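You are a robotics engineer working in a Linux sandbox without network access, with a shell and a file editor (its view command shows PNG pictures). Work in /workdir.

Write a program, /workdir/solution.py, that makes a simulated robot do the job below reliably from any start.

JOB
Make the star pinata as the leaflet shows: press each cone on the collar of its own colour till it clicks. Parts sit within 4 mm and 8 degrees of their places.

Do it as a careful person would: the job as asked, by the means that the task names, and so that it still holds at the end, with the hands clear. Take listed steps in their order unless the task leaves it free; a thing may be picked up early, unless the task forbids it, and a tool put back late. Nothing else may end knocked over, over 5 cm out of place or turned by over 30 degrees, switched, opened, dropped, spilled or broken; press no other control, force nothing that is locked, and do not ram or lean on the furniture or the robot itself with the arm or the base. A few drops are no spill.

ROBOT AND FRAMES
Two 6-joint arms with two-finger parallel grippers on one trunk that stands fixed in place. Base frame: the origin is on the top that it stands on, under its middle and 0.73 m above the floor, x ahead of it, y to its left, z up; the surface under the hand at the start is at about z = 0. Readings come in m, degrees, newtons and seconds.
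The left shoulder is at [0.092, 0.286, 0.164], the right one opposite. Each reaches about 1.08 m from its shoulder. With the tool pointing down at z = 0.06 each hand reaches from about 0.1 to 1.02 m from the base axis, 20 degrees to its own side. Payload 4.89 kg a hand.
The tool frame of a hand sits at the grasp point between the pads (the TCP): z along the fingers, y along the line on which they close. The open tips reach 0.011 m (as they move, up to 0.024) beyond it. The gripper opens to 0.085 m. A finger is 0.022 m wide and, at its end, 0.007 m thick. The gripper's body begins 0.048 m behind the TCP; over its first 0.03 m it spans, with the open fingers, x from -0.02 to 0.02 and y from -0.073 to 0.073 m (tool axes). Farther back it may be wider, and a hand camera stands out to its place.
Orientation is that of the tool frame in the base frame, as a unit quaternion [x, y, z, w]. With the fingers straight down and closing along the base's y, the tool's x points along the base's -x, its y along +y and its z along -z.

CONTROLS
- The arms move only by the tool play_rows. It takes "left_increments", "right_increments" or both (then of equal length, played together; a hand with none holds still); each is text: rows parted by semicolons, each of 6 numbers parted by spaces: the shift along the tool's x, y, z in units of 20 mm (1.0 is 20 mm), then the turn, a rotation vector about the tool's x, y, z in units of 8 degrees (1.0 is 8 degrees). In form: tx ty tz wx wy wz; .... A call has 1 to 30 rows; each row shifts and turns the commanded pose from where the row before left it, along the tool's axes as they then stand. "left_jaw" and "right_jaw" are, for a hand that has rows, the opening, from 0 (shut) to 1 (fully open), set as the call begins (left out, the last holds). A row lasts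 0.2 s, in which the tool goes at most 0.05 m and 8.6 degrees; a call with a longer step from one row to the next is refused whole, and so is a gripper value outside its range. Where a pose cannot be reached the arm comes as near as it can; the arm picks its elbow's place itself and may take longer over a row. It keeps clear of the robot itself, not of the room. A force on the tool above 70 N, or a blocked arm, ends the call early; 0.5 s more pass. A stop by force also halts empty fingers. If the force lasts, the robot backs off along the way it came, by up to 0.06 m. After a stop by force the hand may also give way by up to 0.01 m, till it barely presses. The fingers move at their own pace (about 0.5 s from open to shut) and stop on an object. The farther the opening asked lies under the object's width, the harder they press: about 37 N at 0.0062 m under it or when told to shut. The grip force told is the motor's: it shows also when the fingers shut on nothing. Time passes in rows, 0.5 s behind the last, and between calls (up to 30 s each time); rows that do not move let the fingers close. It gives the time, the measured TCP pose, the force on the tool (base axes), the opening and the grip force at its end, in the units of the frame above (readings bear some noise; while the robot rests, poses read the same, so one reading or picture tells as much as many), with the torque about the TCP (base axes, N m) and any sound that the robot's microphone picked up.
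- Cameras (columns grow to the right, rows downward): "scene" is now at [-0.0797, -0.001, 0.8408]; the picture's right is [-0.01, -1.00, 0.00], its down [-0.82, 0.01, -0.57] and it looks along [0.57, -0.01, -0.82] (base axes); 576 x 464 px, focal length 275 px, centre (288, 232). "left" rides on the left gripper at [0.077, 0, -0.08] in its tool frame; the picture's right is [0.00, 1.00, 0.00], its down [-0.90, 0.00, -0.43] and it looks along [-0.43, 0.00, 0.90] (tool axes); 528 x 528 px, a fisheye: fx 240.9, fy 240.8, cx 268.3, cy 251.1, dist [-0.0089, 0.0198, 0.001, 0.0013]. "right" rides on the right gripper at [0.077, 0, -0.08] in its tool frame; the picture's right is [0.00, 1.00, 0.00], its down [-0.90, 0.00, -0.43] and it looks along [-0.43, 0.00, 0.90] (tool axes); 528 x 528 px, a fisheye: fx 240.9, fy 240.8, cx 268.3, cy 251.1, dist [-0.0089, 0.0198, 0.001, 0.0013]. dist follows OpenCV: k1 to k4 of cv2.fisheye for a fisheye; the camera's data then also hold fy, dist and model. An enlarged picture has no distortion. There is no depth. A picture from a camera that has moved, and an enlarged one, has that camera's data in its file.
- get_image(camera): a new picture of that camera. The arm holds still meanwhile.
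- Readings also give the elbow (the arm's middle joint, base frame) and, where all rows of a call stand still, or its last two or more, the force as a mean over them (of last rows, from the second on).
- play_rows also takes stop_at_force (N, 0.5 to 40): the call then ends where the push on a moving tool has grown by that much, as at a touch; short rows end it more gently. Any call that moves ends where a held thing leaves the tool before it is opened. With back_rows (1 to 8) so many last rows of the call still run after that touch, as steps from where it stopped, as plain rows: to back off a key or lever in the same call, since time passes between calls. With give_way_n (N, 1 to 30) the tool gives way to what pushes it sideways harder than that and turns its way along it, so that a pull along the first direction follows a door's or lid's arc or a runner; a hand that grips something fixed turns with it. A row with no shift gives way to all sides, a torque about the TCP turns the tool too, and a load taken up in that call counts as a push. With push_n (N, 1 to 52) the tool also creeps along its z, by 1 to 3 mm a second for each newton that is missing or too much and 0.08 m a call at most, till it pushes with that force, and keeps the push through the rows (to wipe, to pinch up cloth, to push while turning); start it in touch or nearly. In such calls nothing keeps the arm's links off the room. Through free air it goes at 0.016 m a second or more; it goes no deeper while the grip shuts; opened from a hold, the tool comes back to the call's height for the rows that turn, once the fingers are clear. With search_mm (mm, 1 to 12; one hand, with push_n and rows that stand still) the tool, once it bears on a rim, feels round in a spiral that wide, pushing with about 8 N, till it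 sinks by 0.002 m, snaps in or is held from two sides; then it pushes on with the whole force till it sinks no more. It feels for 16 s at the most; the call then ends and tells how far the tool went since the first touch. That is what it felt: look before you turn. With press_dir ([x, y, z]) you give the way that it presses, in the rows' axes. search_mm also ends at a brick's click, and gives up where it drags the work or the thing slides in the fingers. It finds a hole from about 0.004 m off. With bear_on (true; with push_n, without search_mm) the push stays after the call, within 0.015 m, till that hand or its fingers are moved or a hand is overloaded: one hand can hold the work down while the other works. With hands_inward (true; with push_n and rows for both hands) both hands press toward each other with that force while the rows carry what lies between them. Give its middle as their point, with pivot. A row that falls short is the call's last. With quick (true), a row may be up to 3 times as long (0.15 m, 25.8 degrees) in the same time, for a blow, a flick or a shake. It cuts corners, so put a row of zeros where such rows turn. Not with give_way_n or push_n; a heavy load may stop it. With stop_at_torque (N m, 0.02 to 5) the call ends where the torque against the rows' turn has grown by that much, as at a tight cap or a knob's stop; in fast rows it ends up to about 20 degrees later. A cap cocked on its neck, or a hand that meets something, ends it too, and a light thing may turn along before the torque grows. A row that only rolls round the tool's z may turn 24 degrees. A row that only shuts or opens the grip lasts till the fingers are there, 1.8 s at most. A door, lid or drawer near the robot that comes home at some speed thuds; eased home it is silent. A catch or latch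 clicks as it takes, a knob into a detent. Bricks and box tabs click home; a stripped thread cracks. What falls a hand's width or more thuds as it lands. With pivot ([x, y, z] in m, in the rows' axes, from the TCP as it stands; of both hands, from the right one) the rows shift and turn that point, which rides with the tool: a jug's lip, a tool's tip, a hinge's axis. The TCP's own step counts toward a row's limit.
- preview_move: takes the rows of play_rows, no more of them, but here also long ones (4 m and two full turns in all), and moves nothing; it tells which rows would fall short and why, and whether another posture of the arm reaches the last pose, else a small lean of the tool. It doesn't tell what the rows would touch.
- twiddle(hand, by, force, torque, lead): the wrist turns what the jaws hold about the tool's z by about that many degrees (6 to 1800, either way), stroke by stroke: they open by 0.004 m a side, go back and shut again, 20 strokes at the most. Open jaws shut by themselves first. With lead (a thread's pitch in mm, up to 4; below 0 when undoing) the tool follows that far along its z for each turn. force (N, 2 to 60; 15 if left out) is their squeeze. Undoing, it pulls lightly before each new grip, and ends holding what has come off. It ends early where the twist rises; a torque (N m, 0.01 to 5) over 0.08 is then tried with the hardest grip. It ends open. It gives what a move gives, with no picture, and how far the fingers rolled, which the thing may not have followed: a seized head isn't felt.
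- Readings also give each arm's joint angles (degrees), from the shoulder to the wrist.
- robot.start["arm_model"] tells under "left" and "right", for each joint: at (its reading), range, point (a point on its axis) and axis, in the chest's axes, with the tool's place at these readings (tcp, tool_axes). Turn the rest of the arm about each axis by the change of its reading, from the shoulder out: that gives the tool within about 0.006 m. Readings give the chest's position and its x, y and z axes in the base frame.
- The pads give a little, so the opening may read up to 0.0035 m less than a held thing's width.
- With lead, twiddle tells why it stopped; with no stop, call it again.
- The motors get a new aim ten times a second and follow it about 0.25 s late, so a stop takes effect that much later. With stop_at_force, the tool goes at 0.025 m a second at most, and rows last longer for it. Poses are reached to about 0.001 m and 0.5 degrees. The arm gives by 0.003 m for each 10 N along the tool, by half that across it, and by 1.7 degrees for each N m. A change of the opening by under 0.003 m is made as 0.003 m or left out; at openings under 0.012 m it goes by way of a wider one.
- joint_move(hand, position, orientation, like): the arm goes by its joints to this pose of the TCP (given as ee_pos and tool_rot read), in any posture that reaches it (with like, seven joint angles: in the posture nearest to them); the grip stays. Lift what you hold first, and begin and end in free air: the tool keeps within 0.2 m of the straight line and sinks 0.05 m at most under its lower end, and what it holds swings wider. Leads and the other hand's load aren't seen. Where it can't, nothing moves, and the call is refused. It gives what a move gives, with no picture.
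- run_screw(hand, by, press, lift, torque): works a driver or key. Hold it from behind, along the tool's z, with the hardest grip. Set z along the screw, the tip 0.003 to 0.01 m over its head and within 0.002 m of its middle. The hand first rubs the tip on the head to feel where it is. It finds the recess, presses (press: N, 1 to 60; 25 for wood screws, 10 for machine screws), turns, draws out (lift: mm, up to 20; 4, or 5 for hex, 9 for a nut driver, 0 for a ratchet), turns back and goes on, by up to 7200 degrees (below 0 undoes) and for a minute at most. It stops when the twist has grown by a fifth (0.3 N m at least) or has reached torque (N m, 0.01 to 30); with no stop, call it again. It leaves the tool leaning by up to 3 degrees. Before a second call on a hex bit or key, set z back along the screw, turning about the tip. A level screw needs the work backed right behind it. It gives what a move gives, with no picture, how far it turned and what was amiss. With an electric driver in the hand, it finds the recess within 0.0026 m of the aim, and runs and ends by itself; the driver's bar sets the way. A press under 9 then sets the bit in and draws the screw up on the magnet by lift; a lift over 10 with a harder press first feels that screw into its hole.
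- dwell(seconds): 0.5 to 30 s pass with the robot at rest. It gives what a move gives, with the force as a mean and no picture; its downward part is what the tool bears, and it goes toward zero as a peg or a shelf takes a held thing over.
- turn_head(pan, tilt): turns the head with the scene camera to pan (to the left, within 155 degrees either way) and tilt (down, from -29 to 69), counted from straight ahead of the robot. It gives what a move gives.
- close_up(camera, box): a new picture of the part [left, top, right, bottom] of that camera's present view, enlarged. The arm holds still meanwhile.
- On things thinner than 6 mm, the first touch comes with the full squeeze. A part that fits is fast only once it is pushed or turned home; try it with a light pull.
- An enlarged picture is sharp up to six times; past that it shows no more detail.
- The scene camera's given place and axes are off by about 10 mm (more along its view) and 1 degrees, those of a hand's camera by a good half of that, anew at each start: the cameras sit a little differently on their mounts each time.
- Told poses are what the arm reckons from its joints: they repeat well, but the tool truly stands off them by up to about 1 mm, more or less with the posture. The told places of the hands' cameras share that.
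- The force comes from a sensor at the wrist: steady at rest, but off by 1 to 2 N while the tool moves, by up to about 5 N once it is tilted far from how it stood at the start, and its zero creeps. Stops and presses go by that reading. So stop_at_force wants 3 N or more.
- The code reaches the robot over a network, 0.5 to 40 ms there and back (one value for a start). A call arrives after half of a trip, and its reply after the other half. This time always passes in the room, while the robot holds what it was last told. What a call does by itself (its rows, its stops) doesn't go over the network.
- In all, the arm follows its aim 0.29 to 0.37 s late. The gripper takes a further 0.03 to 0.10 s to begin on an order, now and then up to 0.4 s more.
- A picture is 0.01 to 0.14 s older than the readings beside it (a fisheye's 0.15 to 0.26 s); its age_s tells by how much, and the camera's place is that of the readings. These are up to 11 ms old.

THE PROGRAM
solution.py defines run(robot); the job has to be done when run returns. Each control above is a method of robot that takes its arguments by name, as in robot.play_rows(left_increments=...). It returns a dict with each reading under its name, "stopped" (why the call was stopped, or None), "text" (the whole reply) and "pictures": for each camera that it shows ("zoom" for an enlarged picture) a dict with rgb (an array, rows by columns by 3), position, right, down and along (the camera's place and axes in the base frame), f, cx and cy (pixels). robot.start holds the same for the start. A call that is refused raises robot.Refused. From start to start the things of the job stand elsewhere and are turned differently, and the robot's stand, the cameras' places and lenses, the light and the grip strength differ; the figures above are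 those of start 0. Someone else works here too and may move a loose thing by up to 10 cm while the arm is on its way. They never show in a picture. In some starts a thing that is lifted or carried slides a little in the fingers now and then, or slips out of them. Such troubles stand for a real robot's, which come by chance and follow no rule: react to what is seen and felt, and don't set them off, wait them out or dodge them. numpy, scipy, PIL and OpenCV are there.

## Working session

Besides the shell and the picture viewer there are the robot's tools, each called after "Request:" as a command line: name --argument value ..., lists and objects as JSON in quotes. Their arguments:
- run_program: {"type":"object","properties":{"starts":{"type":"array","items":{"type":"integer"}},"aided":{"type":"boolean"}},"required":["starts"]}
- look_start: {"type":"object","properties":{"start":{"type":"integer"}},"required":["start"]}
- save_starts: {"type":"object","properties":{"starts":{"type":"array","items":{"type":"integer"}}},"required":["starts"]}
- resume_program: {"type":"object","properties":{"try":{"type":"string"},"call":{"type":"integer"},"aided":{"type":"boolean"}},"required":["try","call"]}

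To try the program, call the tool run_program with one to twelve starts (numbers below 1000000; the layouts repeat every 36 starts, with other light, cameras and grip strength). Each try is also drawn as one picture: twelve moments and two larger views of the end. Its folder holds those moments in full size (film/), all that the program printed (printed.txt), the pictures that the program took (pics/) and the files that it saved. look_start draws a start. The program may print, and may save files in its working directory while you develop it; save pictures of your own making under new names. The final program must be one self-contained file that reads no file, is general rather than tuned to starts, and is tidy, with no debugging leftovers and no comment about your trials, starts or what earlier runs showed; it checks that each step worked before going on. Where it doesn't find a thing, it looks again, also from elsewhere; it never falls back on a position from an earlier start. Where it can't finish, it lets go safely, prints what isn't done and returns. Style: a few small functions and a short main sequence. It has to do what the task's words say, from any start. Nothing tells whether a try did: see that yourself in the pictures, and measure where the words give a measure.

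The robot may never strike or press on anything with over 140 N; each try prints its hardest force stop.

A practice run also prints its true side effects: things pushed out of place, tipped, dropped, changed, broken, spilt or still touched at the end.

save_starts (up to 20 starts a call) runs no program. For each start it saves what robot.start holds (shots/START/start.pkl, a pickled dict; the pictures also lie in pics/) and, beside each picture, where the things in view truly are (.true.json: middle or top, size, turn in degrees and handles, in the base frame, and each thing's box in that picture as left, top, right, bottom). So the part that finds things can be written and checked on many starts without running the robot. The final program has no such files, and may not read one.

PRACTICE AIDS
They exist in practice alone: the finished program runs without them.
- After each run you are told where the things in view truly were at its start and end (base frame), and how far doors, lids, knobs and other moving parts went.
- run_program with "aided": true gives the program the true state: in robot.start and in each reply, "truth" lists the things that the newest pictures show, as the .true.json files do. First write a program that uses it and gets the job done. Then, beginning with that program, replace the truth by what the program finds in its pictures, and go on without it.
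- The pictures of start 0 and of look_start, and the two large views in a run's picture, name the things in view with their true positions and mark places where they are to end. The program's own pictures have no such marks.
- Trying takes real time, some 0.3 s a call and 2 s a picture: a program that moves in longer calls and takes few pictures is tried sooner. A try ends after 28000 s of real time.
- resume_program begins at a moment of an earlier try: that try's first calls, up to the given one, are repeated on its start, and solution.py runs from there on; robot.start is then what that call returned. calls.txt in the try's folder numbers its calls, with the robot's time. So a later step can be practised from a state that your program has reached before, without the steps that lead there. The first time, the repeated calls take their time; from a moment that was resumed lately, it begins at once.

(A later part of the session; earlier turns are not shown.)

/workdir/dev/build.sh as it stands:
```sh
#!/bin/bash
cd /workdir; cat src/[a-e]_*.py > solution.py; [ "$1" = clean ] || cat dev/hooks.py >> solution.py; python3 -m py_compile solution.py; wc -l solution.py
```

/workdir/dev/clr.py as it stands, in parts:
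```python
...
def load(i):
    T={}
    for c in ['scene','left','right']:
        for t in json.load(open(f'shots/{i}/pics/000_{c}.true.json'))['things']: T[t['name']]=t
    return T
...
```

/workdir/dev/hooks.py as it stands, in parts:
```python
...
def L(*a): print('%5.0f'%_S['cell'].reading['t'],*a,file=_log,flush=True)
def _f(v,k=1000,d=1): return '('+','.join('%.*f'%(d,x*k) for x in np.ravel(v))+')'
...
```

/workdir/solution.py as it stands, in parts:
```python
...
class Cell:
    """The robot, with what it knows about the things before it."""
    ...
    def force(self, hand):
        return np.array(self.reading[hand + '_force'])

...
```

Request:
run_program --starts '[1024,1025,1026,1027,1028,1029,1030,1031,1032,1033,1034,1035]' --aided false

```text
start 1024: the program ran to its end; ended at 750 s after 394 calls; force stops 0; side effects: none; picture: runs/033_start1024/film.png
truly, at the start (base frame, m): pinata ball middle [0.567, 0.078, 0.068], turned 156.0 degrees; red cone middle [0.515, -0.291, 0.037], turned 90.0 degrees; yellow cone middle [0.605, 0.295, 0.037], turned 90.0 degrees; blue cone middle [0.425, 0.295, 0.037], turned 90.0 degrees; orange cone middle [0.515, 0.295, 0.037], turned 90.0 degrees; green cone middle [0.605, -0.291, 0.037], turned 90.0 degrees; purple cone middle [0.425, -0.291, 0.037], turned 90.0 degrees; pink cone middle [0.404, 0.128, 0.027], turned -134.0 degrees; pinata board middle [0.485, 0.002, 0.019], turned 90.0 degrees
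truly, at the end (base frame, m): pinata ball middle [0.562, 0.003, 0.068], turned 30.0 degrees; red cone middle [0.687, 0.075, 0.067], turned -60.0 degrees; yellow cone middle [0.563, 0.147, 0.067], turned 0.0 degrees; blue cone middle [0.438, 0.076, 0.067], turned -116.0 degrees; orange cone middle [0.437, -0.068, 0.067], turned 120.0 degrees; green cone middle [0.561, -0.14, 0.067], turned 180.0 degrees; purple cone middle [0.686, -0.069, 0.067], turned -120.0 degrees; pink cone middle [0.562, 0.003, 0.196], turned 151.0 degrees; coconut bar middle [0.51, -0.691, 0.009], turned 5.0 degrees; pinata board middle [0.485, 0.002, 0.019], turned 90.0 degrees; milk fudge middle [0.37, -0.701, 0.009], turned -4.0 degrees
The star is complete.

start 1025: the program ran to its end; ended at 788 s after 434 calls; force stops 0; side effects: none; picture: runs/033_start1025/film.png
truly, at the start (base frame, m): pinata ball middle [0.441, -0.071, 0.068], turned -147.0 degrees; red cone middle [0.565, -0.341, 0.037], turned 90.0 degrees; yellow cone middle [0.655, 0.245, 0.037], turned 90.0 degrees; blue cone middle [0.475, 0.245, 0.037], turned 90.0 degrees; orange cone middle [0.565, 0.245, 0.037], turned 90.0 degrees; green cone middle [0.655, -0.341, 0.037], turned 90.0 degrees; purple cone middle [0.475, -0.341, 0.037], turned 90.0 degrees; pink cone middle [0.579, 0.005, 0.027], turned 101.0 degrees; pinata board middle [0.535, -0.048, 0.019], turned 90.0 degrees
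truly, at the end (base frame, m): pinata ball middle [0.608, -0.052, 0.068], turned 29.0 degrees; red cone middle [0.734, 0.018, 0.067], turned -61.0 degrees; yellow cone middle [0.61, 0.092, 0.067], turned -1.0 degrees; blue cone middle [0.485, 0.022, 0.067], turned 59.0 degrees; orange cone middle [0.482, -0.121, 0.067], turned 119.0 degrees; green cone middle [0.605, -0.196, 0.067], turned 179.0 degrees; purple cone middle [0.731, -0.126, 0.067], turned -121.0 degrees; pink cone middle [0.608, -0.052, 0.196], turned 116.0 degrees; pinata board middle [0.535, -0.048, 0.019], turned 90.0 degrees
The star is complete.

start 1026: the program ran to its end; ended at 954 s after 519 calls; force stops 0; side effects: none; picture: runs/033_start1026/film.png
truly, at the start (base frame, m): pinata ball middle [0.566, 0.055, 0.068], turned -152.0 degrees; red cone middle [0.565, -0.241, 0.037], turned 90.0 degrees; yellow cone middle [0.655, 0.345, 0.037], turned 90.0 degrees; blue cone middle [0.475, 0.345, 0.037], turned 90.0 degrees; orange cone middle [0.565, 0.345, 0.037], turned 90.0 degrees; green cone middle [0.655, -0.241, 0.037], turned 90.0 degrees; purple cone middle [0.475, -0.241, 0.037], turned 90.0 degrees; pink cone middle [0.361, 0.341, 0.023], turned 93.0 degrees; pinata board middle [0.535, 0.052, 0.019], turned 90.0 degrees; pinata leaflet middle [0.171, 0.024, 0.133], turned 88.0 degrees
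truly, at the end (base frame, m): pinata ball middle [0.609, 0.052, 0.068], turned 28.0 degrees; red cone middle [0.736, 0.118, 0.067], turned 118.0 degrees; yellow cone middle [0.615, 0.195, 0.067], turned 178.0 degrees; blue cone middle [0.487, 0.129, 0.067], turned -122.0 degrees; orange cone middle [0.481, -0.015, 0.067], turned -62.0 degrees; green cone middle [0.603, -0.092, 0.067], turned -2.0 degrees; purple cone middle [0.73, -0.025, 0.067], turned 58.0 degrees; pink cone middle [0.609, 0.052, 0.196], turned 163.0 degrees; pinata board middle [0.535, 0.052, 0.019], turned 90.0 degrees; coconut bar middle [0.56, -0.641, 0.009], turned 5.0 degrees
truly, parts that move: pink gift box right inner wall turns from 90 (shut) to 0 (open) degrees: 0 at the start, 0 to 0 on the way, 0 at the end
Trouble: the right hand did not get there (stopped in row 9 (right hand): the held thing left the tool; the commanded pose is now the measured one)
Trouble: the left hand did not get there (stopped in row 17 (left hand): the held thing left the tool; the commanded pose is now the measured one)
The star is complete.

start 1027: the program ran to its end; ended at 792 s after 432 calls; force stops 0; side effects: none; picture: runs/033_start1027/film.png
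truly, at the start (base frame, m): pinata ball middle [0.489, -0.02, 0.068], turned -59.0 degrees; red cone middle [0.565, -0.341, 0.037], turned 90.0 degrees; yellow cone middle [0.655, 0.245, 0.037], turned 90.0 degrees; blue cone middle [0.475, 0.245, 0.037], turned 90.0 degrees; orange cone middle [0.565, 0.245, 0.037], turned 90.0 degrees; green cone middle [0.655, -0.341, 0.037], turned 90.0 degrees; purple cone middle [0.475, -0.341, 0.037], turned 90.0 degrees; pink cone middle [0.73, 0.092, 0.019], turned -60.0 degrees; pinata leaflet middle [0.202, 0.083, 0.133], turned 101.0 degrees; pinata board middle [0.535, -0.048, 0.019], turned 90.0 degrees
truly, at the end (base frame, m): pinata ball middle [0.606, -0.047, 0.068], turned 30.0 degrees; red cone middle [0.73, 0.025, 0.067], turned -60.0 degrees; yellow cone middle [0.606, 0.097, 0.067], turned -180.0 degrees; blue cone middle [0.481, 0.025, 0.067], turned 59.0 degrees; orange cone middle [0.482, -0.119, 0.067], turned -60.0 degrees; green cone middle [0.606, -0.191, 0.067], turned -180.0 degrees; purple cone middle [0.731, -0.118, 0.067], turned 60.0 degrees; pink cone middle [0.606, -0.047, 0.196], turned 151.0 degrees; pinata leaflet middle [0.199, 0.083, 0.133], turned 102.0 degrees; pinata board middle [0.535, -0.048, 0.019], turned 90.0 degrees; coconut bar middle [0.56, -0.741, 0.009], turned 5.0 degrees
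The star is complete.

start 1028: the program ran to its end; ended at 614 s after 335 calls; force stops 0; side effects: none; picture: runs/033_start1028/film.png
truly, at the start (base frame, m): pinata ball middle [0.492, 0.09, 0.068], turned -133.0 degrees; red cone middle [0.565, -0.241, 0.037], turned 90.0 degrees; yellow cone middle [0.655, 0.345, 0.037], turned 90.0 degrees; blue cone middle [0.475, 0.345, 0.037], turned 90.0 degrees; orange cone middle [0.565, 0.345, 0.037], turned 90.0 degrees; green cone middle [0.655, -0.241, 0.037], turned 90.0 degrees; purple cone middle [0.475, -0.241, 0.037], turned 90.0 degrees; pink cone middle [0.356, 0.338, 0.023], turned -31.0 degrees; pinata board middle [0.535, 0.052, 0.019], turned 90.0 degrees; pinata leaflet middle [0.205, -0.011, 0.133], turned 98.0 degrees
truly, at the end (base frame, m): pinata ball middle [0.61, 0.056, 0.068], turned 29.0 degrees; red cone middle [0.736, 0.126, 0.067], turned 119.0 degrees; yellow cone middle [0.613, 0.199, 0.067], turned 179.0 degrees; blue cone middle [0.487, 0.13, 0.067], turned 57.0 degrees; orange cone middle [0.485, -0.014, 0.067], turned -61.0 degrees; green cone middle [0.608, -0.088, 0.067], turned -1.0 degrees; purple cone middle [0.734, -0.018, 0.067], turned 59.0 degrees; pink cone middle [0.61, 0.056, 0.196], turned -84.0 degrees; pinata board middle [0.535, 0.052, 0.019], turned 90.0 degrees; coconut bar middle [0.56, -0.641, 0.009], turned 5.0 degrees; milk fudge middle [0.42, -0.651, 0.009], turned -4.0 degrees; pink gift box right inner wall middle [0.53, -0.718, 0.001], turned to 0.0 degrees (shut 90.0, open 0.0)
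truly, parts that move: pink gift box right inner wall turns from 90 (shut) to 0 (open) degrees: 0 at the start, 0 to 0 on the way, 0 at the end
The star is complete.

start 1029: the program ran to its end; ended at 674 s after 375 calls; force stops 0; side effects: none; picture: runs/033_start1029/film.png
truly, at the start (base frame, m): pinata ball middle [0.563, -0.002, 0.068], turned -29.0 degrees; red cone middle [0.565, -0.341, 0.037], turned 90.0 degrees; yellow cone middle [0.655, 0.245, 0.037], turned 90.0 degrees; blue cone middle [0.475, 0.245, 0.037], turned 90.0 degrees; orange cone middle [0.565, 0.245, 0.037], turned 90.0 degrees; green cone middle [0.655, -0.341, 0.037], turned 90.0 degrees; purple cone middle [0.475, -0.341, 0.037], turned 90.0 degrees; pink cone middle [0.341, 0.019, 0.022], turned -142.0 degrees; pinata board middle [0.535, -0.048, 0.019], turned 90.0 degrees; pinata leaflet middle [0.188, 0.047, 0.133], turned 94.0 degrees
truly, at the end (base frame, m): pinata ball middle [0.611, -0.046, 0.068], turned 30.0 degrees; red cone middle [0.735, 0.026, 0.067], turned 120.0 degrees; yellow cone middle [0.61, 0.098, 0.067], turned 0.0 degrees; blue cone middle [0.486, 0.026, 0.067], turned 54.0 degrees; orange cone middle [0.487, -0.118, 0.067], turned 120.0 degrees; green cone middle [0.611, -0.19, 0.067], turned -180.0 degrees; purple cone middle [0.736, -0.117, 0.067], turned -120.0 degrees; pink cone middle [0.611, -0.046, 0.196], turned -105.0 degrees; pinata leaflet middle [0.189, 0.047, 0.133], turned 95.0 degrees; pinata board middle [0.535, -0.048, 0.019], turned 90.0 degrees; coconut bar middle [0.56, -0.741, 0.009], turned 5.0 degrees
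The star is complete.

start 1030: the program ran to its end; ended at 715 s after 389 calls; force stops 0; side effects: none; picture: runs/033_start1030/film.png
truly, at the start (base frame, m): pinata ball middle [0.437, 0.127, 0.068], turned 38.0 degrees; red cone middle [0.565, -0.241, 0.037], turned 90.0 degrees; yellow cone middle [0.655, 0.345, 0.037], turned 90.0 degrees; blue cone middle [0.475, 0.345, 0.037], turned 90.0 degrees; orange cone middle [0.565, 0.345, 0.037], turned 90.0 degrees; green cone middle [0.655, -0.241, 0.037], turned 90.0 degrees; purple cone middle [0.475, -0.241, 0.037], turned 90.0 degrees; pink cone middle [0.397, 0.352, 0.027], turned -119.0 degrees; pinata board middle [0.535, 0.052, 0.019], turned 90.0 degrees; pinata leaflet middle [0.203, -0.002, 0.133], turned 90.0 degrees
truly, at the end (base frame, m): pinata ball middle [0.608, 0.055, 0.068], turned 30.0 degrees; red cone middle [0.733, 0.128, 0.067], turned 120.0 degrees; yellow cone middle [0.608, 0.199, 0.067], turned -180.0 degrees; blue cone middle [0.484, 0.127, 0.067], turned -119.0 degrees; orange cone middle [0.484, -0.017, 0.067], turned -60.0 degrees; green cone middle [0.609, -0.088, 0.067], turned 0.0 degrees; purple cone middle [0.733, -0.016, 0.067], turned 60.0 degrees; pink cone middle [0.608, 0.055, 0.196], turned 167.0 degrees; coconut bar middle [0.56, -0.641, 0.009], turned 5.0 degrees; milk fudge middle [0.42, -0.651, 0.009], turned -4.0 degrees; pinata board middle [0.535, 0.052, 0.019], turned 90.0 degrees; pink gift box right inner wall middle [0.53, -0.718, 0.001], turned to 0.0 degrees (shut 90.0, open 0.0)
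truly, parts that move: pink gift box right inner wall turns from 90 (shut) to 0 (open) degrees: 0 at the start, 0 to 0 on the way, 0 at the end
The star is complete.

start 1031: the program ran to its end; ended at 713 s after 389 calls; force stops 0; side effects: none; picture: runs/033_start1031/film.png
truly, at the start (base frame, m): pinata ball middle [0.604, 0.063, 0.068], turned 78.0 degrees; red cone middle [0.565, -0.241, 0.037], turned 90.0 degrees; yellow cone middle [0.655, 0.345, 0.037], turned 90.0 degrees; blue cone middle [0.475, 0.345, 0.037], turned 90.0 degrees; orange cone middle [0.565, 0.345, 0.037], turned 90.0 degrees; green cone middle [0.655, -0.241, 0.037], turned 90.0 degrees; purple cone middle [0.475, -0.241, 0.037], turned 90.0 degrees; pink cone middle [0.343, 0.343, 0.022], turned -103.0 degrees; pinata board middle [0.535, 0.052, 0.019], turned 90.0 degrees
truly, at the end (base frame, m): pinata ball middle [0.61, 0.053, 0.068], turned 29.0 degrees; red cone middle [0.736, 0.122, 0.067], turned 119.0 degrees; yellow cone middle [0.612, 0.196, 0.067], turned -1.0 degrees; blue cone middle [0.486, 0.127, 0.067], turned -121.0 degrees; orange cone middle [0.484, -0.017, 0.067], turned 119.0 degrees; green cone middle [0.607, -0.091, 0.067], turned 179.0 degrees; purple cone middle [0.733, -0.022, 0.067], turned -121.0 degrees; pink cone middle [0.199, 0.253, 0.018], turned 78.0 degrees; coconut bar middle [0.56, -0.641, 0.009], turned 5.0 degrees; milk fudge middle [0.42, -0.651, 0.009], turned -4.0 degrees; pinata board middle [0.535, 0.052, 0.019], turned 90.0 degrees; pink gift box right inner wall middle [0.53, -0.718, 0.001], turned to 0.0 degrees (shut 90.0, open 0.0)
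truly, parts that move: pink gift box right inner wall turns from 90 (shut) to 0 (open) degrees: 0 at the start, 0 to 0 on the way, 0 at the end
Trouble: the left hand did not get there (stopped in row 6 (left hand): the held thing left the tool; the commanded pose is now the measured one)
Trouble: the left hand has no clear way
Trouble: the left hand has no clear way
Trouble: the left hand has no clear way
Trouble: the left hand has no clear way
Trouble: the left hand has no clear way
Trouble: the left hand has no clear way
Not done: pink

start 1032: the program ran to its end; ended at 788 s after 428 calls; force stops 0; side effects: none; picture: runs/033_start1032/film.png
truly, at the start (base frame, m): pinata ball middle [0.435, 0.048, 0.068], turned -20.0 degrees; red cone middle [0.565, -0.241, 0.037], turned 90.0 degrees; yellow cone middle [0.655, 0.345, 0.037], turned 90.0 degrees; blue cone middle [0.475, 0.345, 0.037], turned 90.0 degrees; orange cone middle [0.565, 0.345, 0.037], turned 90.0 degrees; green cone middle [0.655, -0.241, 0.037], turned 90.0 degrees; purple cone middle [0.475, -0.241, 0.037], turned 90.0 degrees; pink cone middle [0.582, 0.197, 0.027], turned -64.0 degrees; pinata board middle [0.535, 0.052, 0.019], turned 90.0 degrees; pinata leaflet middle [0.201, 0.005, 0.133], turned 93.0 degrees
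truly, at the end (base frame, m): pinata ball middle [0.608, 0.05, 0.068], turned 30.0 degrees; red cone middle [0.733, 0.121, 0.067], turned 120.0 degrees; yellow cone middle [0.609, 0.194, 0.067], turned 180.0 degrees; blue cone middle [0.484, 0.122, 0.067], turned -120.0 degrees; orange cone middle [0.483, -0.021, 0.067], turned -60.0 degrees; green cone middle [0.607, -0.094, 0.067], turned 180.0 degrees; purple cone middle [0.732, -0.023, 0.067], turned 60.0 degrees; pink cone middle [0.608, 0.05, 0.196], turned 167.0 degrees; coconut bar middle [0.56, -0.641, 0.009], turned 5.0 degrees; milk fudge middle [0.42, -0.651, 0.009], turned -4.0 degrees; pinata board middle [0.535, 0.052, 0.019], turned 90.0 degrees; pink gift box right inner wall middle [0.53, -0.718, 0.001], turned to 0.0 degrees (shut 90.0, open 0.0)
truly, parts that move: pink gift box right inner wall turns from 90 (shut) to 0 (open) degrees: 0 at the start, 0 to 0 on the way, 0 at the end
The star is complete.

start 1033: the program ran to its end; ended at 846 s after 452 calls; force stops 0; side effects: none; picture: runs/033_start1033/film.png
truly, at the start (base frame, m): pinata ball middle [0.516, 0.023, 0.068], turned -2.0 degrees; red cone middle [0.515, -0.241, 0.037], turned 90.0 degrees; yellow cone middle [0.605, 0.345, 0.037], turned 90.0 degrees; blue cone middle [0.425, 0.345, 0.037], turned 90.0 degrees; orange cone middle [0.515, 0.345, 0.037], turned 90.0 degrees; green cone middle [0.605, -0.241, 0.037], turned 90.0 degrees; purple cone middle [0.425, -0.241, 0.037], turned 90.0 degrees; pink cone middle [0.613, 0.168, 0.027], turned -45.0 degrees; pinata board middle [0.485, 0.052, 0.019], turned 90.0 degrees; pinata leaflet middle [0.175, -0.047, 0.133], turned 93.0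 degrees
truly, at the end (base frame, m): pinata ball middle [0.561, 0.053, 0.068], turned 29.0 degrees; red cone middle [0.687, 0.122, 0.067], turned -61.0 degrees; yellow cone middle [0.564, 0.197, 0.067], turned 179.0 degrees; blue cone middle [0.438, 0.127, 0.067], turned -121.0 degrees; orange cone middle [0.435, -0.016, 0.067], turned 119.0 degrees; green cone middle [0.558, -0.091, 0.067], turned 179.0 degrees; purple cone middle [0.684, -0.022, 0.067], turned -121.0 degrees; pink cone middle [0.561, 0.053, 0.196], turned 59.0 degrees; coconut bar middle [0.51, -0.641, 0.009], turned 5.0 degrees; pinata board middle [0.485, 0.052, 0.019], turned 90.0 degrees; milk fudge middle [0.37, -0.651, 0.009], turned -4.0 degrees
The star is complete.

start 1034: the program ran to its end; ended at 683 s after 379 calls; force stops 0; side effects: none; picture: runs/033_start1034/film.png
truly, at the start (base frame, m): pinata ball middle [0.585, 0.008, 0.068], turned -22.0 degrees; red cone middle [0.565, -0.241, 0.037], turned 90.0 degrees; yellow cone middle [0.655, 0.346, 0.037], turned 90.0 degrees; blue cone middle [0.475, 0.346, 0.037], turned 90.0 degrees; orange cone middle [0.565, 0.346, 0.037], turned 90.0 degrees; green cone middle [0.655, -0.241, 0.037], turned 90.0 degrees; purple cone middle [0.475, -0.241, 0.037], turned 90.0 degrees; pink cone middle [0.444, 0.113, 0.027], turned -40.0 degrees; pinata board middle [0.535, 0.052, 0.019], turned 90.0 degrees; pinata leaflet middle [0.2, -0.002, 0.133], turned 92.0 degrees
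truly, at the end (base frame, m): pinata ball middle [0.609, 0.055, 0.068], turned 29.0 degrees; red cone middle [0.735, 0.126, 0.067], turned -61.0 degrees; yellow cone middle [0.611, 0.199, 0.067], turned -1.0 degrees; blue cone middle [0.486, 0.129, 0.067], turned -120.0 degrees; orange cone middle [0.484, -0.015, 0.067], turned 119.0 degrees; green cone middle [0.608, -0.088, 0.067], turned 179.0 degrees; purple cone middle [0.733, -0.018, 0.067], turned -121.0 degrees; pink cone middle [0.609, 0.055, 0.196], turned -174.0 degrees; coconut bar middle [0.56, -0.641, 0.009], turned 5.0 degrees; milk fudge middle [0.42, -0.651, 0.009], turned -4.0 degrees; pinata board middle [0.535, 0.052, 0.019], turned 90.0 degrees; pink gift box right inner wall middle [0.53, -0.718, 0.001], turned to 0.0 degrees (shut 90.0, open 0.0)
truly, parts that move: pink gift box right inner wall turns from 90 (shut) to 0 (open) degrees: 0 at the start, 0 to 0 on the way, 0 at the end
The star is complete.

start 1035: the program ran to its end; ended at 821 s after 426 calls; force stops 0; side effects: none; picture: runs/033_start1035/film.png
truly, at the start (base frame, m): pinata ball middle [0.464, 0.056, 0.068], turned 131.0 degrees; red cone middle [0.565, -0.241, 0.037], turned 90.0 degrees; yellow cone middle [0.655, 0.345, 0.037], turned 90.0 degrees; blue cone middle [0.475, 0.345, 0.037], turned 90.0 degrees; orange cone middle [0.565, 0.345, 0.037], turned 90.0 degrees; green cone middle [0.655, -0.241, 0.037], turned 90.0 degrees; purple cone middle [0.475, -0.241, 0.037], turned 90.0 degrees; pink cone middle [0.357, 0.244, 0.023], turned 28.0 degrees; pinata board middle [0.535, 0.052, 0.019], turned 90.0 degrees; pinata leaflet middle [0.19, 0.084, 0.133], turned 86.0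 degrees
truly, at the end (base frame, m): pinata ball middle [0.61, 0.053, 0.068], turned 30.0 degrees; red cone middle [0.734, 0.124, 0.067], turned -60.0 degrees; yellow cone middle [0.61, 0.197, 0.067], turned 0.0 degrees; blue cone middle [0.485, 0.126, 0.067], turned 58.0 degrees; orange cone middle [0.485, -0.018, 0.067], turned 120.0 degrees; green cone middle [0.609, -0.091, 0.067], turned 180.0 degrees; purple cone middle [0.734, -0.019, 0.067], turned -120.0 degrees; pink cone middle [0.61, 0.053, 0.196], turned 142.0 degrees; pinata board middle [0.535, 0.052, 0.019], turned 90.0 degrees; coconut bar middle [0.56, -0.641, 0.009], turned 5.0 degrees; milk fudge middle [0.42, -0.651, 0.009], turned -4.0 degrees; pink gift box right inner wall middle [0.53, -0.718, 0.001], turned to 0.0 degrees (shut 90.0, open 0.0); pinata leaflet middle [0.191, 0.081, 0.133], turned 85.0 degrees
truly, parts that move: pink gift box right inner wall turns from 90 (shut) to 0 (open) degrees: 0 at the start, 0 to 0 on the way, 0 at the end
Trouble: the left hand did not get there (stopped in row 8 (left hand): the held thing left the tool; the commanded pose is now the measured one)
Trouble: the left hand did not get there (stopped in row 8 (left hand): the held thing left the tool; the commanded pose is now the measured one)
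The star is complete.
```

```bash
cd /workdir && cat dev/fake.py; cat dev/allfake.sh; python3 - <<'E'
import glob,os
from PIL import Image
fs=sorted(glob.glob('runs/033_start1031/pics/*.png'),key=lambda f:int(os.path.basename(f).split('_')[0]))
print([os.path.basename(f) for f in fs[-22:]])
fl=sorted(glob.glob('runs/033_start1031/film/*')); print(fl[-4:])
ims=[Image.open(f).convert('RGB') for f in fs[-22:]]
W=Image.new('RGB',(6*300,4*300))
for i,m in enumerate(ims):
    k=300/max(m.size); W.paste(m.resize((int(m.size[0]*k),int(m.size[1]*k))),(300*(i%6),300*(i//6)))
W.save('m.png')
E
tail -45 runs/033_start1031/calls.txt | tr '\n' ';'
```

```text
"""kinematic dry run with true poses: prints clearances of the whole sequence"""
import sys, json, pickle, time, glob
exec(''.join(open(f).read() for f in sorted(glob.glob('src/[a-e]_*.py'))))
class Fake:
    class Refused(Exception): pass
    def __init__(s,i): s.start=pickle.load(open(f'shots/{i}/start.pkl','rb'))
log=[]; G=[]; import inspect
def play(self,hand,path=(),opening=None,**o):
    if len(path):
        if not (sys._getframe(3).f_code.co_name=='carry_leaflet' or sys._getframe(2).f_code.co_name in('carry_leaflet','grasp') or 'carry_leaflet' in [f.function for f in inspect.stack(0)[:7]] and 'rest' not in [f.function for f in inspect.stack(0)[:7]]): G.append((1000*min(leaflet_gap(hand,p,self.things['leaflet']) for p in path[::2]),[f.function for f in inspect.stack(0) if f.function not in('play','follow','travel','move','shift','jaws','feel')][0]))
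        self.reading[hand+'_ee_pos']=path[-1][:3,3]; self.reading[hand+'_tool_rot']=Rotation.from_matrix(path[-1][:3,:3]).as_quat()
    if opening is not None: self.reading[hand+'_gripper_width']=opening+0.005; self.reading[hand+'_gripper_force']=20
    self.heard+='snap'; self.rows=getattr(self,'rows',0)+len(path)+4.5
Cell.play=play; Cell.photo=lambda *a:None
_tr=Cell.travel
def travel(self,hand,goal,opening=None):
    clear=self.clearance(hand,opening); f=self.follow
    def follow(h,path,op=None):
        c=clear(*path)
        if c<0.006: log.append('%s:%s %.0f/%.0f'%(sys._getframe(3).f_code.co_name,hand[0],c*1000,clear(goal)*1000))
        f(h,path,op)
    self.follow=follow
    try: _tr(self,hand,goal,opening)
    finally: del self.follow
Cell.travel=travel
_ch=choose
def choose(options,clearance,enough=0.015):
    o=_ch(options,clearance,enough); c=clearance(o); n=sys._getframe(1).f_code.co_name
    if c<min(enough,0.008) or n=='carry_leaflet': log.append('%s? %.0f'%(n,c*1000))
    return o
look_at=lambda *a:True
measure_held=lambda *a:None
survey=lambda c:[]
_spot_all=spot_all
def fit(p,parts,g,s): return g,1
on_collar=lambda *a:True
for i in map(int,sys.argv[1:]):
    log.clear(); r=Fake(i); cell=Cell(r); t0=time.time()
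    cell.things=pickle.load(open('dev/layouts.pkl','rb'))[i]; cell.things['leaflet']=moved(cell.things['leaflet'],(0.006,0,0))
    try:
        free_hands(cell)
        for hand in SIDE:
            for turn in (-80,0,80): cell.travel(hand,view_of_ball(cell,hand,turn*SIDE[hand]),0.085)
            rest(cell,hand)
        home=cell.things['leaflet']; w=place_for_leaflet(cell)
        if w is not home: log.append('L%.0f>%.0f'%(home[0,3]*1000,w[0,3]*1000)); carry_leaflet(cell,w)
        for c in ORDER: log.append('['+c[0]+']'); fit_cone(cell,c)
        if not close_to(w,home,0.025,10): carry_leaflet(cell,home)
        log.append('end %d,%d'%tuple(1000*leaflet_gap(h,cell.tool(h),cell.things['leaflet']) for h in SIDE)+' min %d %s'%min(G)); G.clear()
    except Trouble as t: log.append('TROUBLE %s'%t)
    print(i,'%.0fs cpu %.0fs sim'%(time.time()-t0,cell.rows*0.2),' '.join(log),flush=True)
(python3 dev/fake.py $(seq 0 2 35) > /tmp/f0.txt & python3 dev/fake.py $(seq 1 2 35) > /tmp/f1.txt; wait); sort -n /tmp/f0.txt /tmp/f1.txt | sed -E 's/ ?\[[a-z]\]//g; s/s cpu//; s/s sim//; s/ carry_leaflet\? [12][0-9]//g; s/ best_grip\? -?[0-9]+//g' | cut -c1-220 | tr '\n' '|'
['318_zoom.png', '325_zoom.png', '328_zoom.png', '337_zoom.png', '345_zoom.png', '353_zoom.png', '355_zoom.png', '370_zoom.png', '377_zoom.png', '380_zoom.png', '390_zoom.png', '398_zoom.png', '406_zoom.png', '408_zoom.png', '423_zoom.png', '430_zoom.png', '431_zoom.png', '432_zoom.png', '433_zoom.png', '434_zoom.png', '435_zoom.png', '436_scene.png']
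['runs/033_start1031/film/08_427s.png', 'runs/033_start1031/film/09_591s.png', 'runs/033_start1031/film/10_659s.png', 'runs/033_start1031/film/11_713s.png']
345 646.0 s close_up;346 648.1 s play_rows;347 650.9 s play_rows;348 652.5 s play_rows;349 653.9 s play_rows;350 655.5 s play_rows;351 659.0 s play_rows;352 659.0 s close_up;353 660.8 s play_rows;354 663.6 s play_rows;355 665.2 s play_rows;356 666.9 s play_rows;357 668.3 s play_rows;358 669.7 s play_rows;359 671.9 s play_rows;360 672.0 s close_up;361 675.2 s play_rows;362 675.2 s close_up;363 676.5 s play_rows;364 679.4 s play_rows;365 680.6 s play_rows;366 681.8 s play_rows;367 683.0 s play_rows;368 684.2 s play_rows;369 685.5 s play_rows;370 686.7 s play_rows;371 687.9 s play_rows;372 689.1 s play_rows;373 690.3 s play_rows;374 692.0 s play_rows;375 693.8 s play_rows;376 693.8 s close_up;377 695.6 s play_rows;378 697.4 s play_rows;379 698.8 s play_rows;380 700.7 s play_rows;381 704.1 s play_rows;382 707.6 s play_rows;383 707.6 s close_up;384 708.6 s close_up;385 709.5 s close_up;386 710.5 s close_up;387 711.5 s close_up;388 712.5 s close_up;389 713.4 s get_image;
```

View /workdir/m.png

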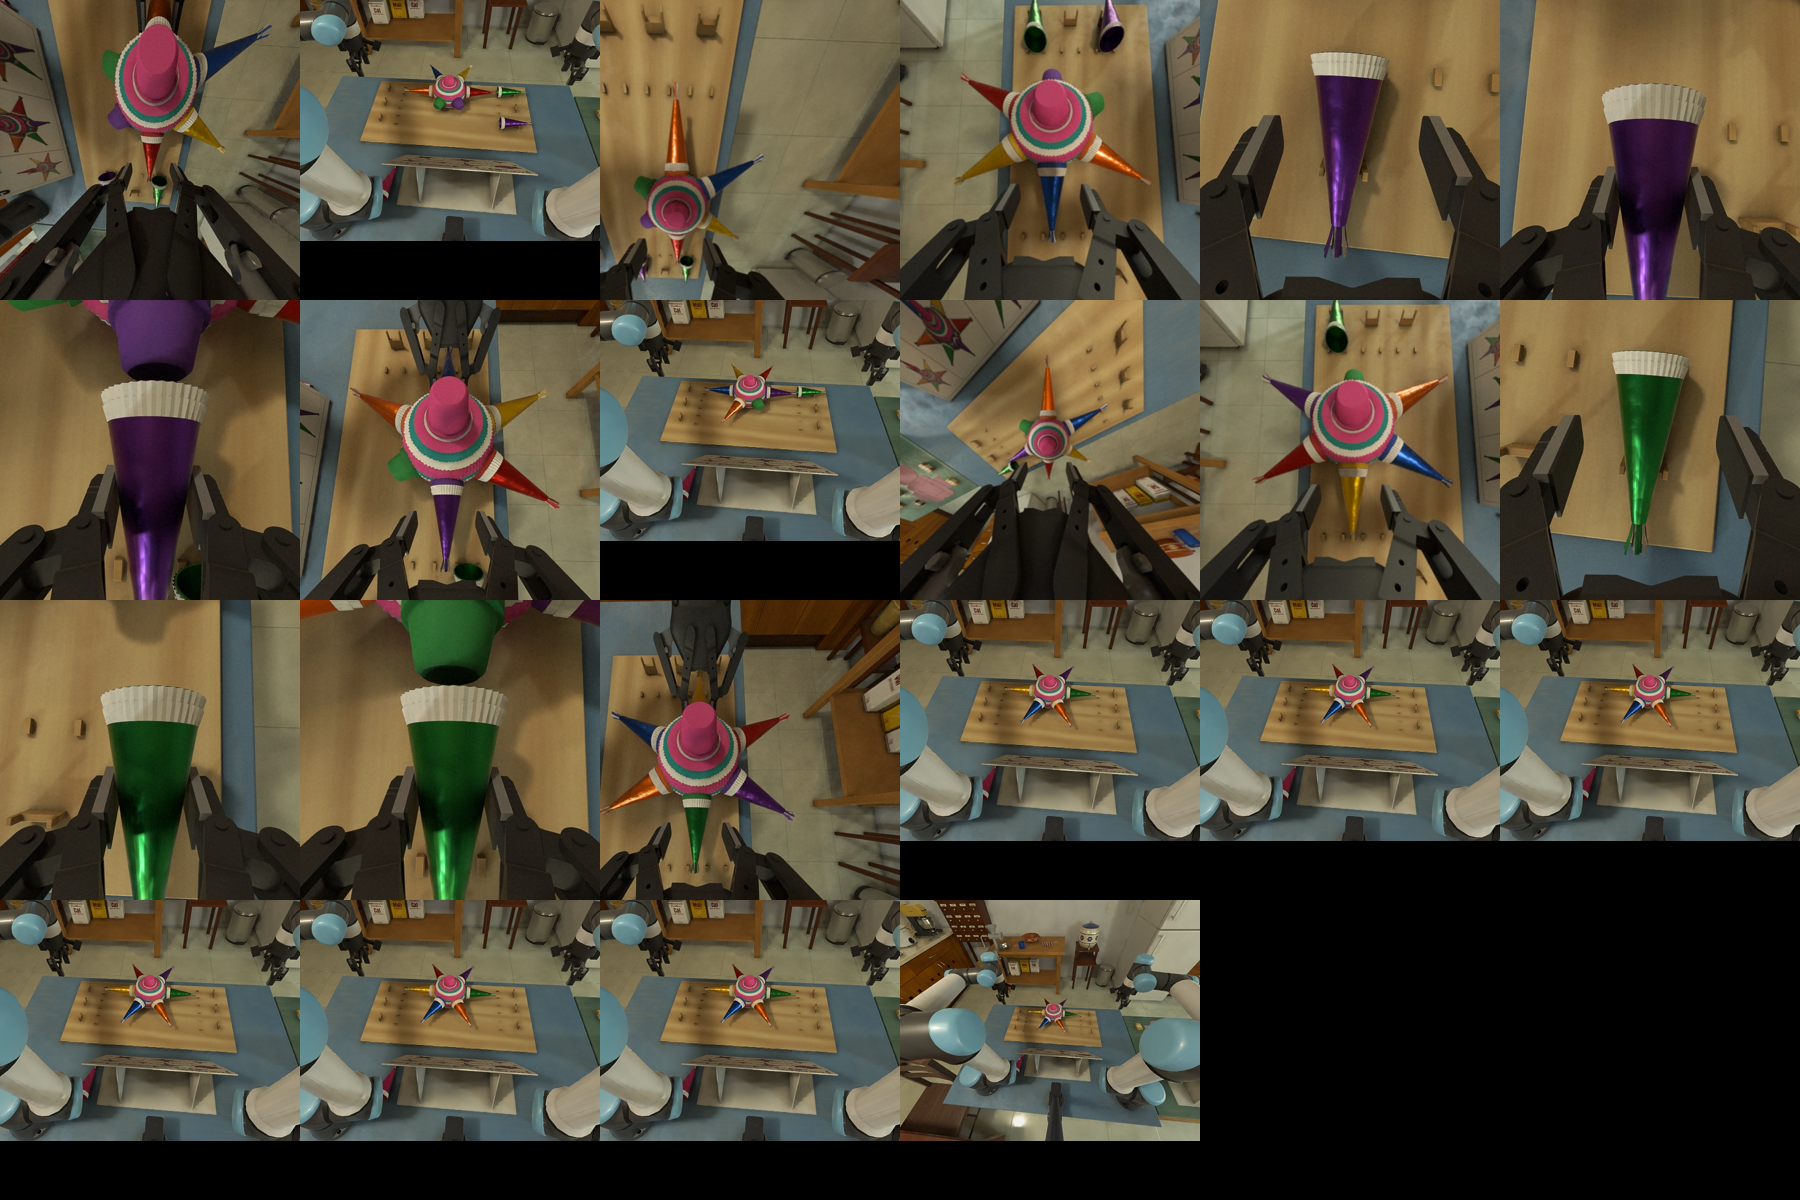

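```bash
cd /workdir && python3 - <<'E'
import glob,os,json
import numpy as np
from PIL import Image,ImageDraw
fs=sorted(glob.glob('runs/033_start1031/pics/*.png'),key=lambda f:int(os.path.basename(f).split('_')[0]))
sel=[]
for f in fs:
    j=json.load(open(f[:-4]+'.json')); 
    p=j.get('position') or j.get('camera',{}).get('position')
    if p[2]>0.7: sel.append(f)
print([os.path.basename(f) for f in sel])
sel=[s for s in sel if 'zoom' in s][:9]
W=Image.new('RGB',(3*560,3*460))
for i,f in enumerate(sel):
    m=Image.open(f).convert('RGB'); k=min(560/m.size[0],460/m.size[1]); m=m.resize((int(m.size[0]*k),int(m.size[1]*k))); ImageDraw.Draw(m).text((5,5),os.path.basename(f),fill='yellow'); W.paste(m,(560*(i%3),460*(i//3)))
W.save('m.png')
E
```

```text
['000_scene.png', '001_scene.png', '005_zoom.png', '006_zoom.png', '029_scene.png', '030_scene.png', '046_scene.png', '047_zoom.png', '128_zoom.png', '186_zoom.png', '226_zoom.png', '227_zoom.png', '283_zoom.png', '325_zoom.png', '377_zoom.png', '430_zoom.png', '431_zoom.png', '432_zoom.png', '433_zoom.png', '434_zoom.png', '435_zoom.png', '436_scene.png']
```

View /workdir/m.png

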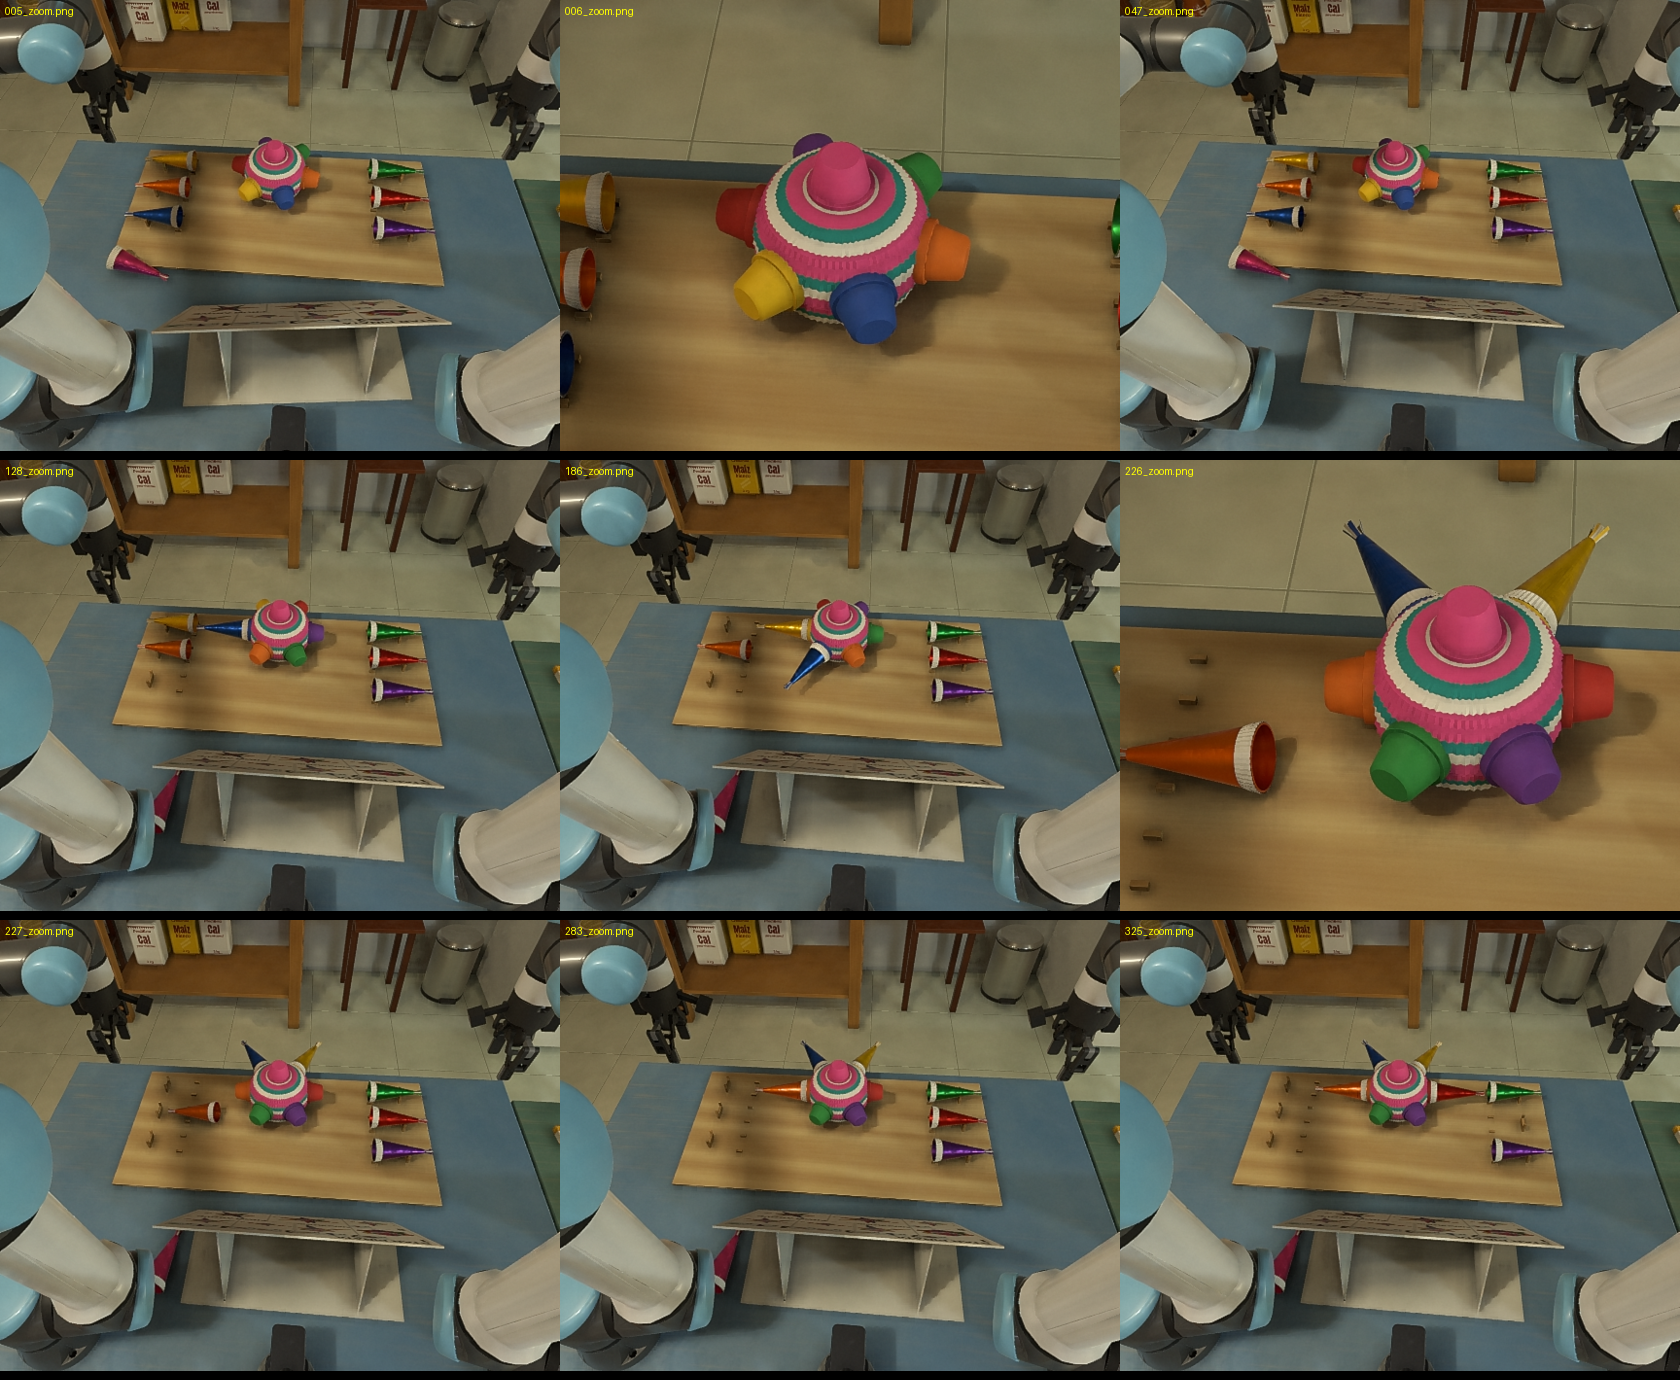

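```bash
cd /workdir && python3 - <<'E'
import glob,os,json
import numpy as np
from PIL import Image,ImageDraw
fs=sorted(glob.glob('runs/033_start1031/pics/*.png'),key=lambda f:int(os.path.basename(f).split('_')[0]))
sel=[f for f in fs if 47<int(os.path.basename(f).split('_')[0])<128]+sorted(glob.glob('runs/033_start1031/film/*'))[1:6]
print([os.path.basename(f) for f in sel])
W=Image.new('RGB',(4*440,3*400))
for i,f in enumerate(sel[:12]):
    m=Image.open(f).convert('RGB'); k=min(440/m.size[0],400/m.size[1]); m=m.resize((int(m.size[0]*k),int(m.size[1]*k))); ImageDraw.Draw(m).text((5,5),os.path.basename(f),fill='yellow'); W.paste(m,(440*(i%4),400*(i//4)))
W.save('m.png')
E
sed -n 36,110p runs/033_start1031/calls.txt | awk '{printf "%s:%s%s ", $1,$2,substr($4,1,1)}'
```

```text
['050_zoom.png', '064_zoom.png', '066_zoom.png', '080_zoom.png', '090_zoom.png', '101_zoom.png', '104_zoom.png', '120_zoom.png', '01_38s.png', '02_54s.png', '03_89s.png', '04_132s.png', '05_171s.png']
36:80.5c 37:88.6p 38:88.7c 39:90.4p 40:93.0p 41:94.7p 42:96.1p 43:97.5p 44:99.1p 45:103.9p 46:105.6p 47:107.4p 48:111.4p 49:111.5c 50:116.0p 51:116.1c 52:117.8p 53:120.5p 54:122.1p 55:123.5p 56:124.9p 57:126.6p 58:128.4p 59:130.0p 60:131.8p 61:136.1p 62:136.1c 63:137.9p 64:140.5p 65:142.1p 66:143.5p 67:144.9p 68:146.6p 69:150.0p 70:150.1c 71:151.8p 72:154.6p 73:156.2p 74:157.8p 75:159.2p 76:160.7p 77:162.1p 78:163.7p 79:166.2p 80:166.2c 81:170.7p 82:170.8c 83:172.1p 84:174.9p 85:176.1p 86:177.3p 87:178.6p 88:179.8p 89:181.0p 90:182.2p 91:183.4p 92:184.7p 93:185.9p 94:187.5p 95:189.3p 96:189.3c 97:190.9p 98:192.7p 99:194.3p 100:196.2p 101:199.0p 102:203.1p 103:203.1c 104:209.0p 105:209.0c 106:210.8p 107:213.6p 108:215.2p 109:216.8p 110:218.3p 
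```

View /workdir/m.png

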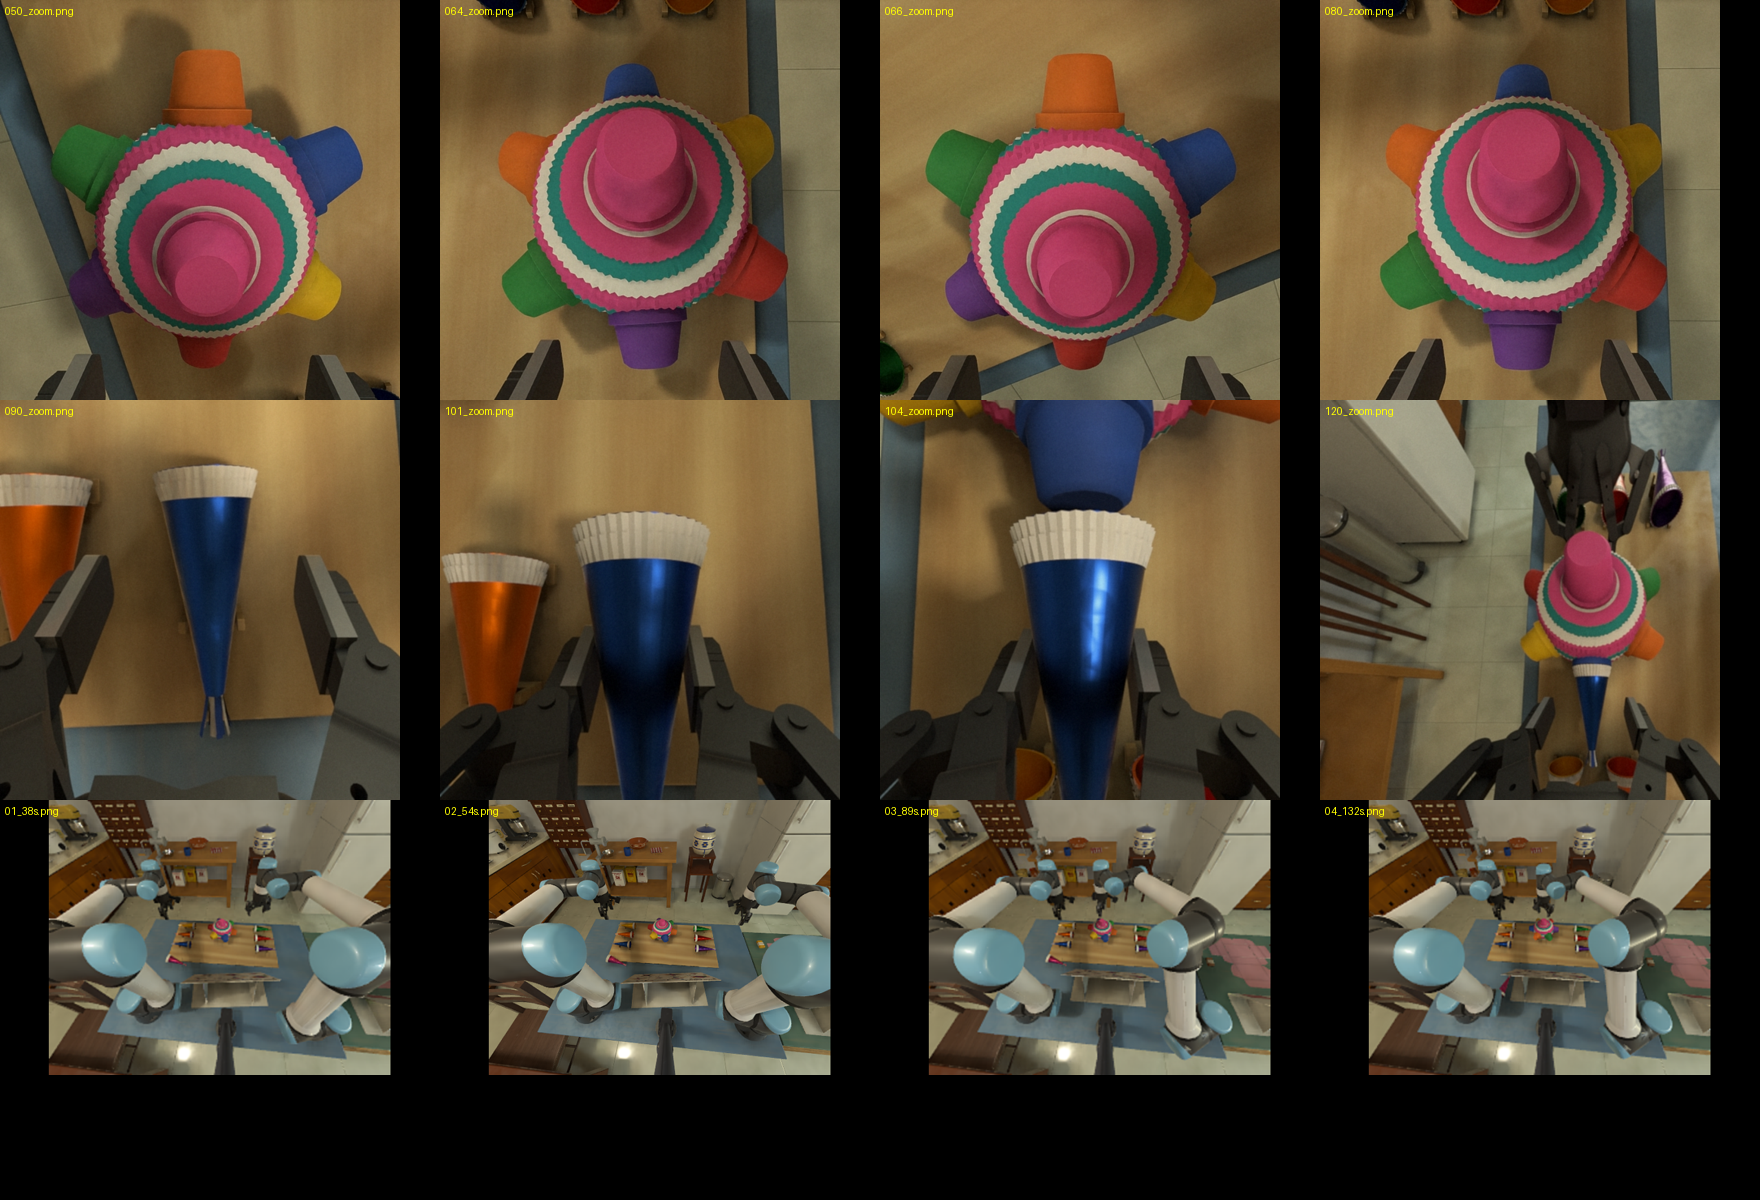

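```bash
cd /workdir && cat > dev/x3.py <<'E'

_play=Cell.play
def play(self,hand,*a,**k):
    r=_play(self,hand,*a,**k)
    t={x['name']:x for x in self.robot.get_image(camera='scene')['truth']}
    L('T',sys._getframe(2).f_code.co_name,hand,*[n[:10]+_f(t[n]['centre'])+' %.1f'%t[n]['yaw'] for n in('pink cone','pinata board','pinata ball') if n in t],'F',self.force(hand))
    return r
Cell.play=play
_fc=fit_cone
def fit_cone(cell,c):
    if c=='blue': _fc(cell,c)
    else: raise SystemExit
_run3=run
def run(robot):
    try: _run3(robot)
    except SystemExit: pass
E
dev/build.sh; cat dev/x3.py >> solution.py
```

```text
1204 solution.py
```

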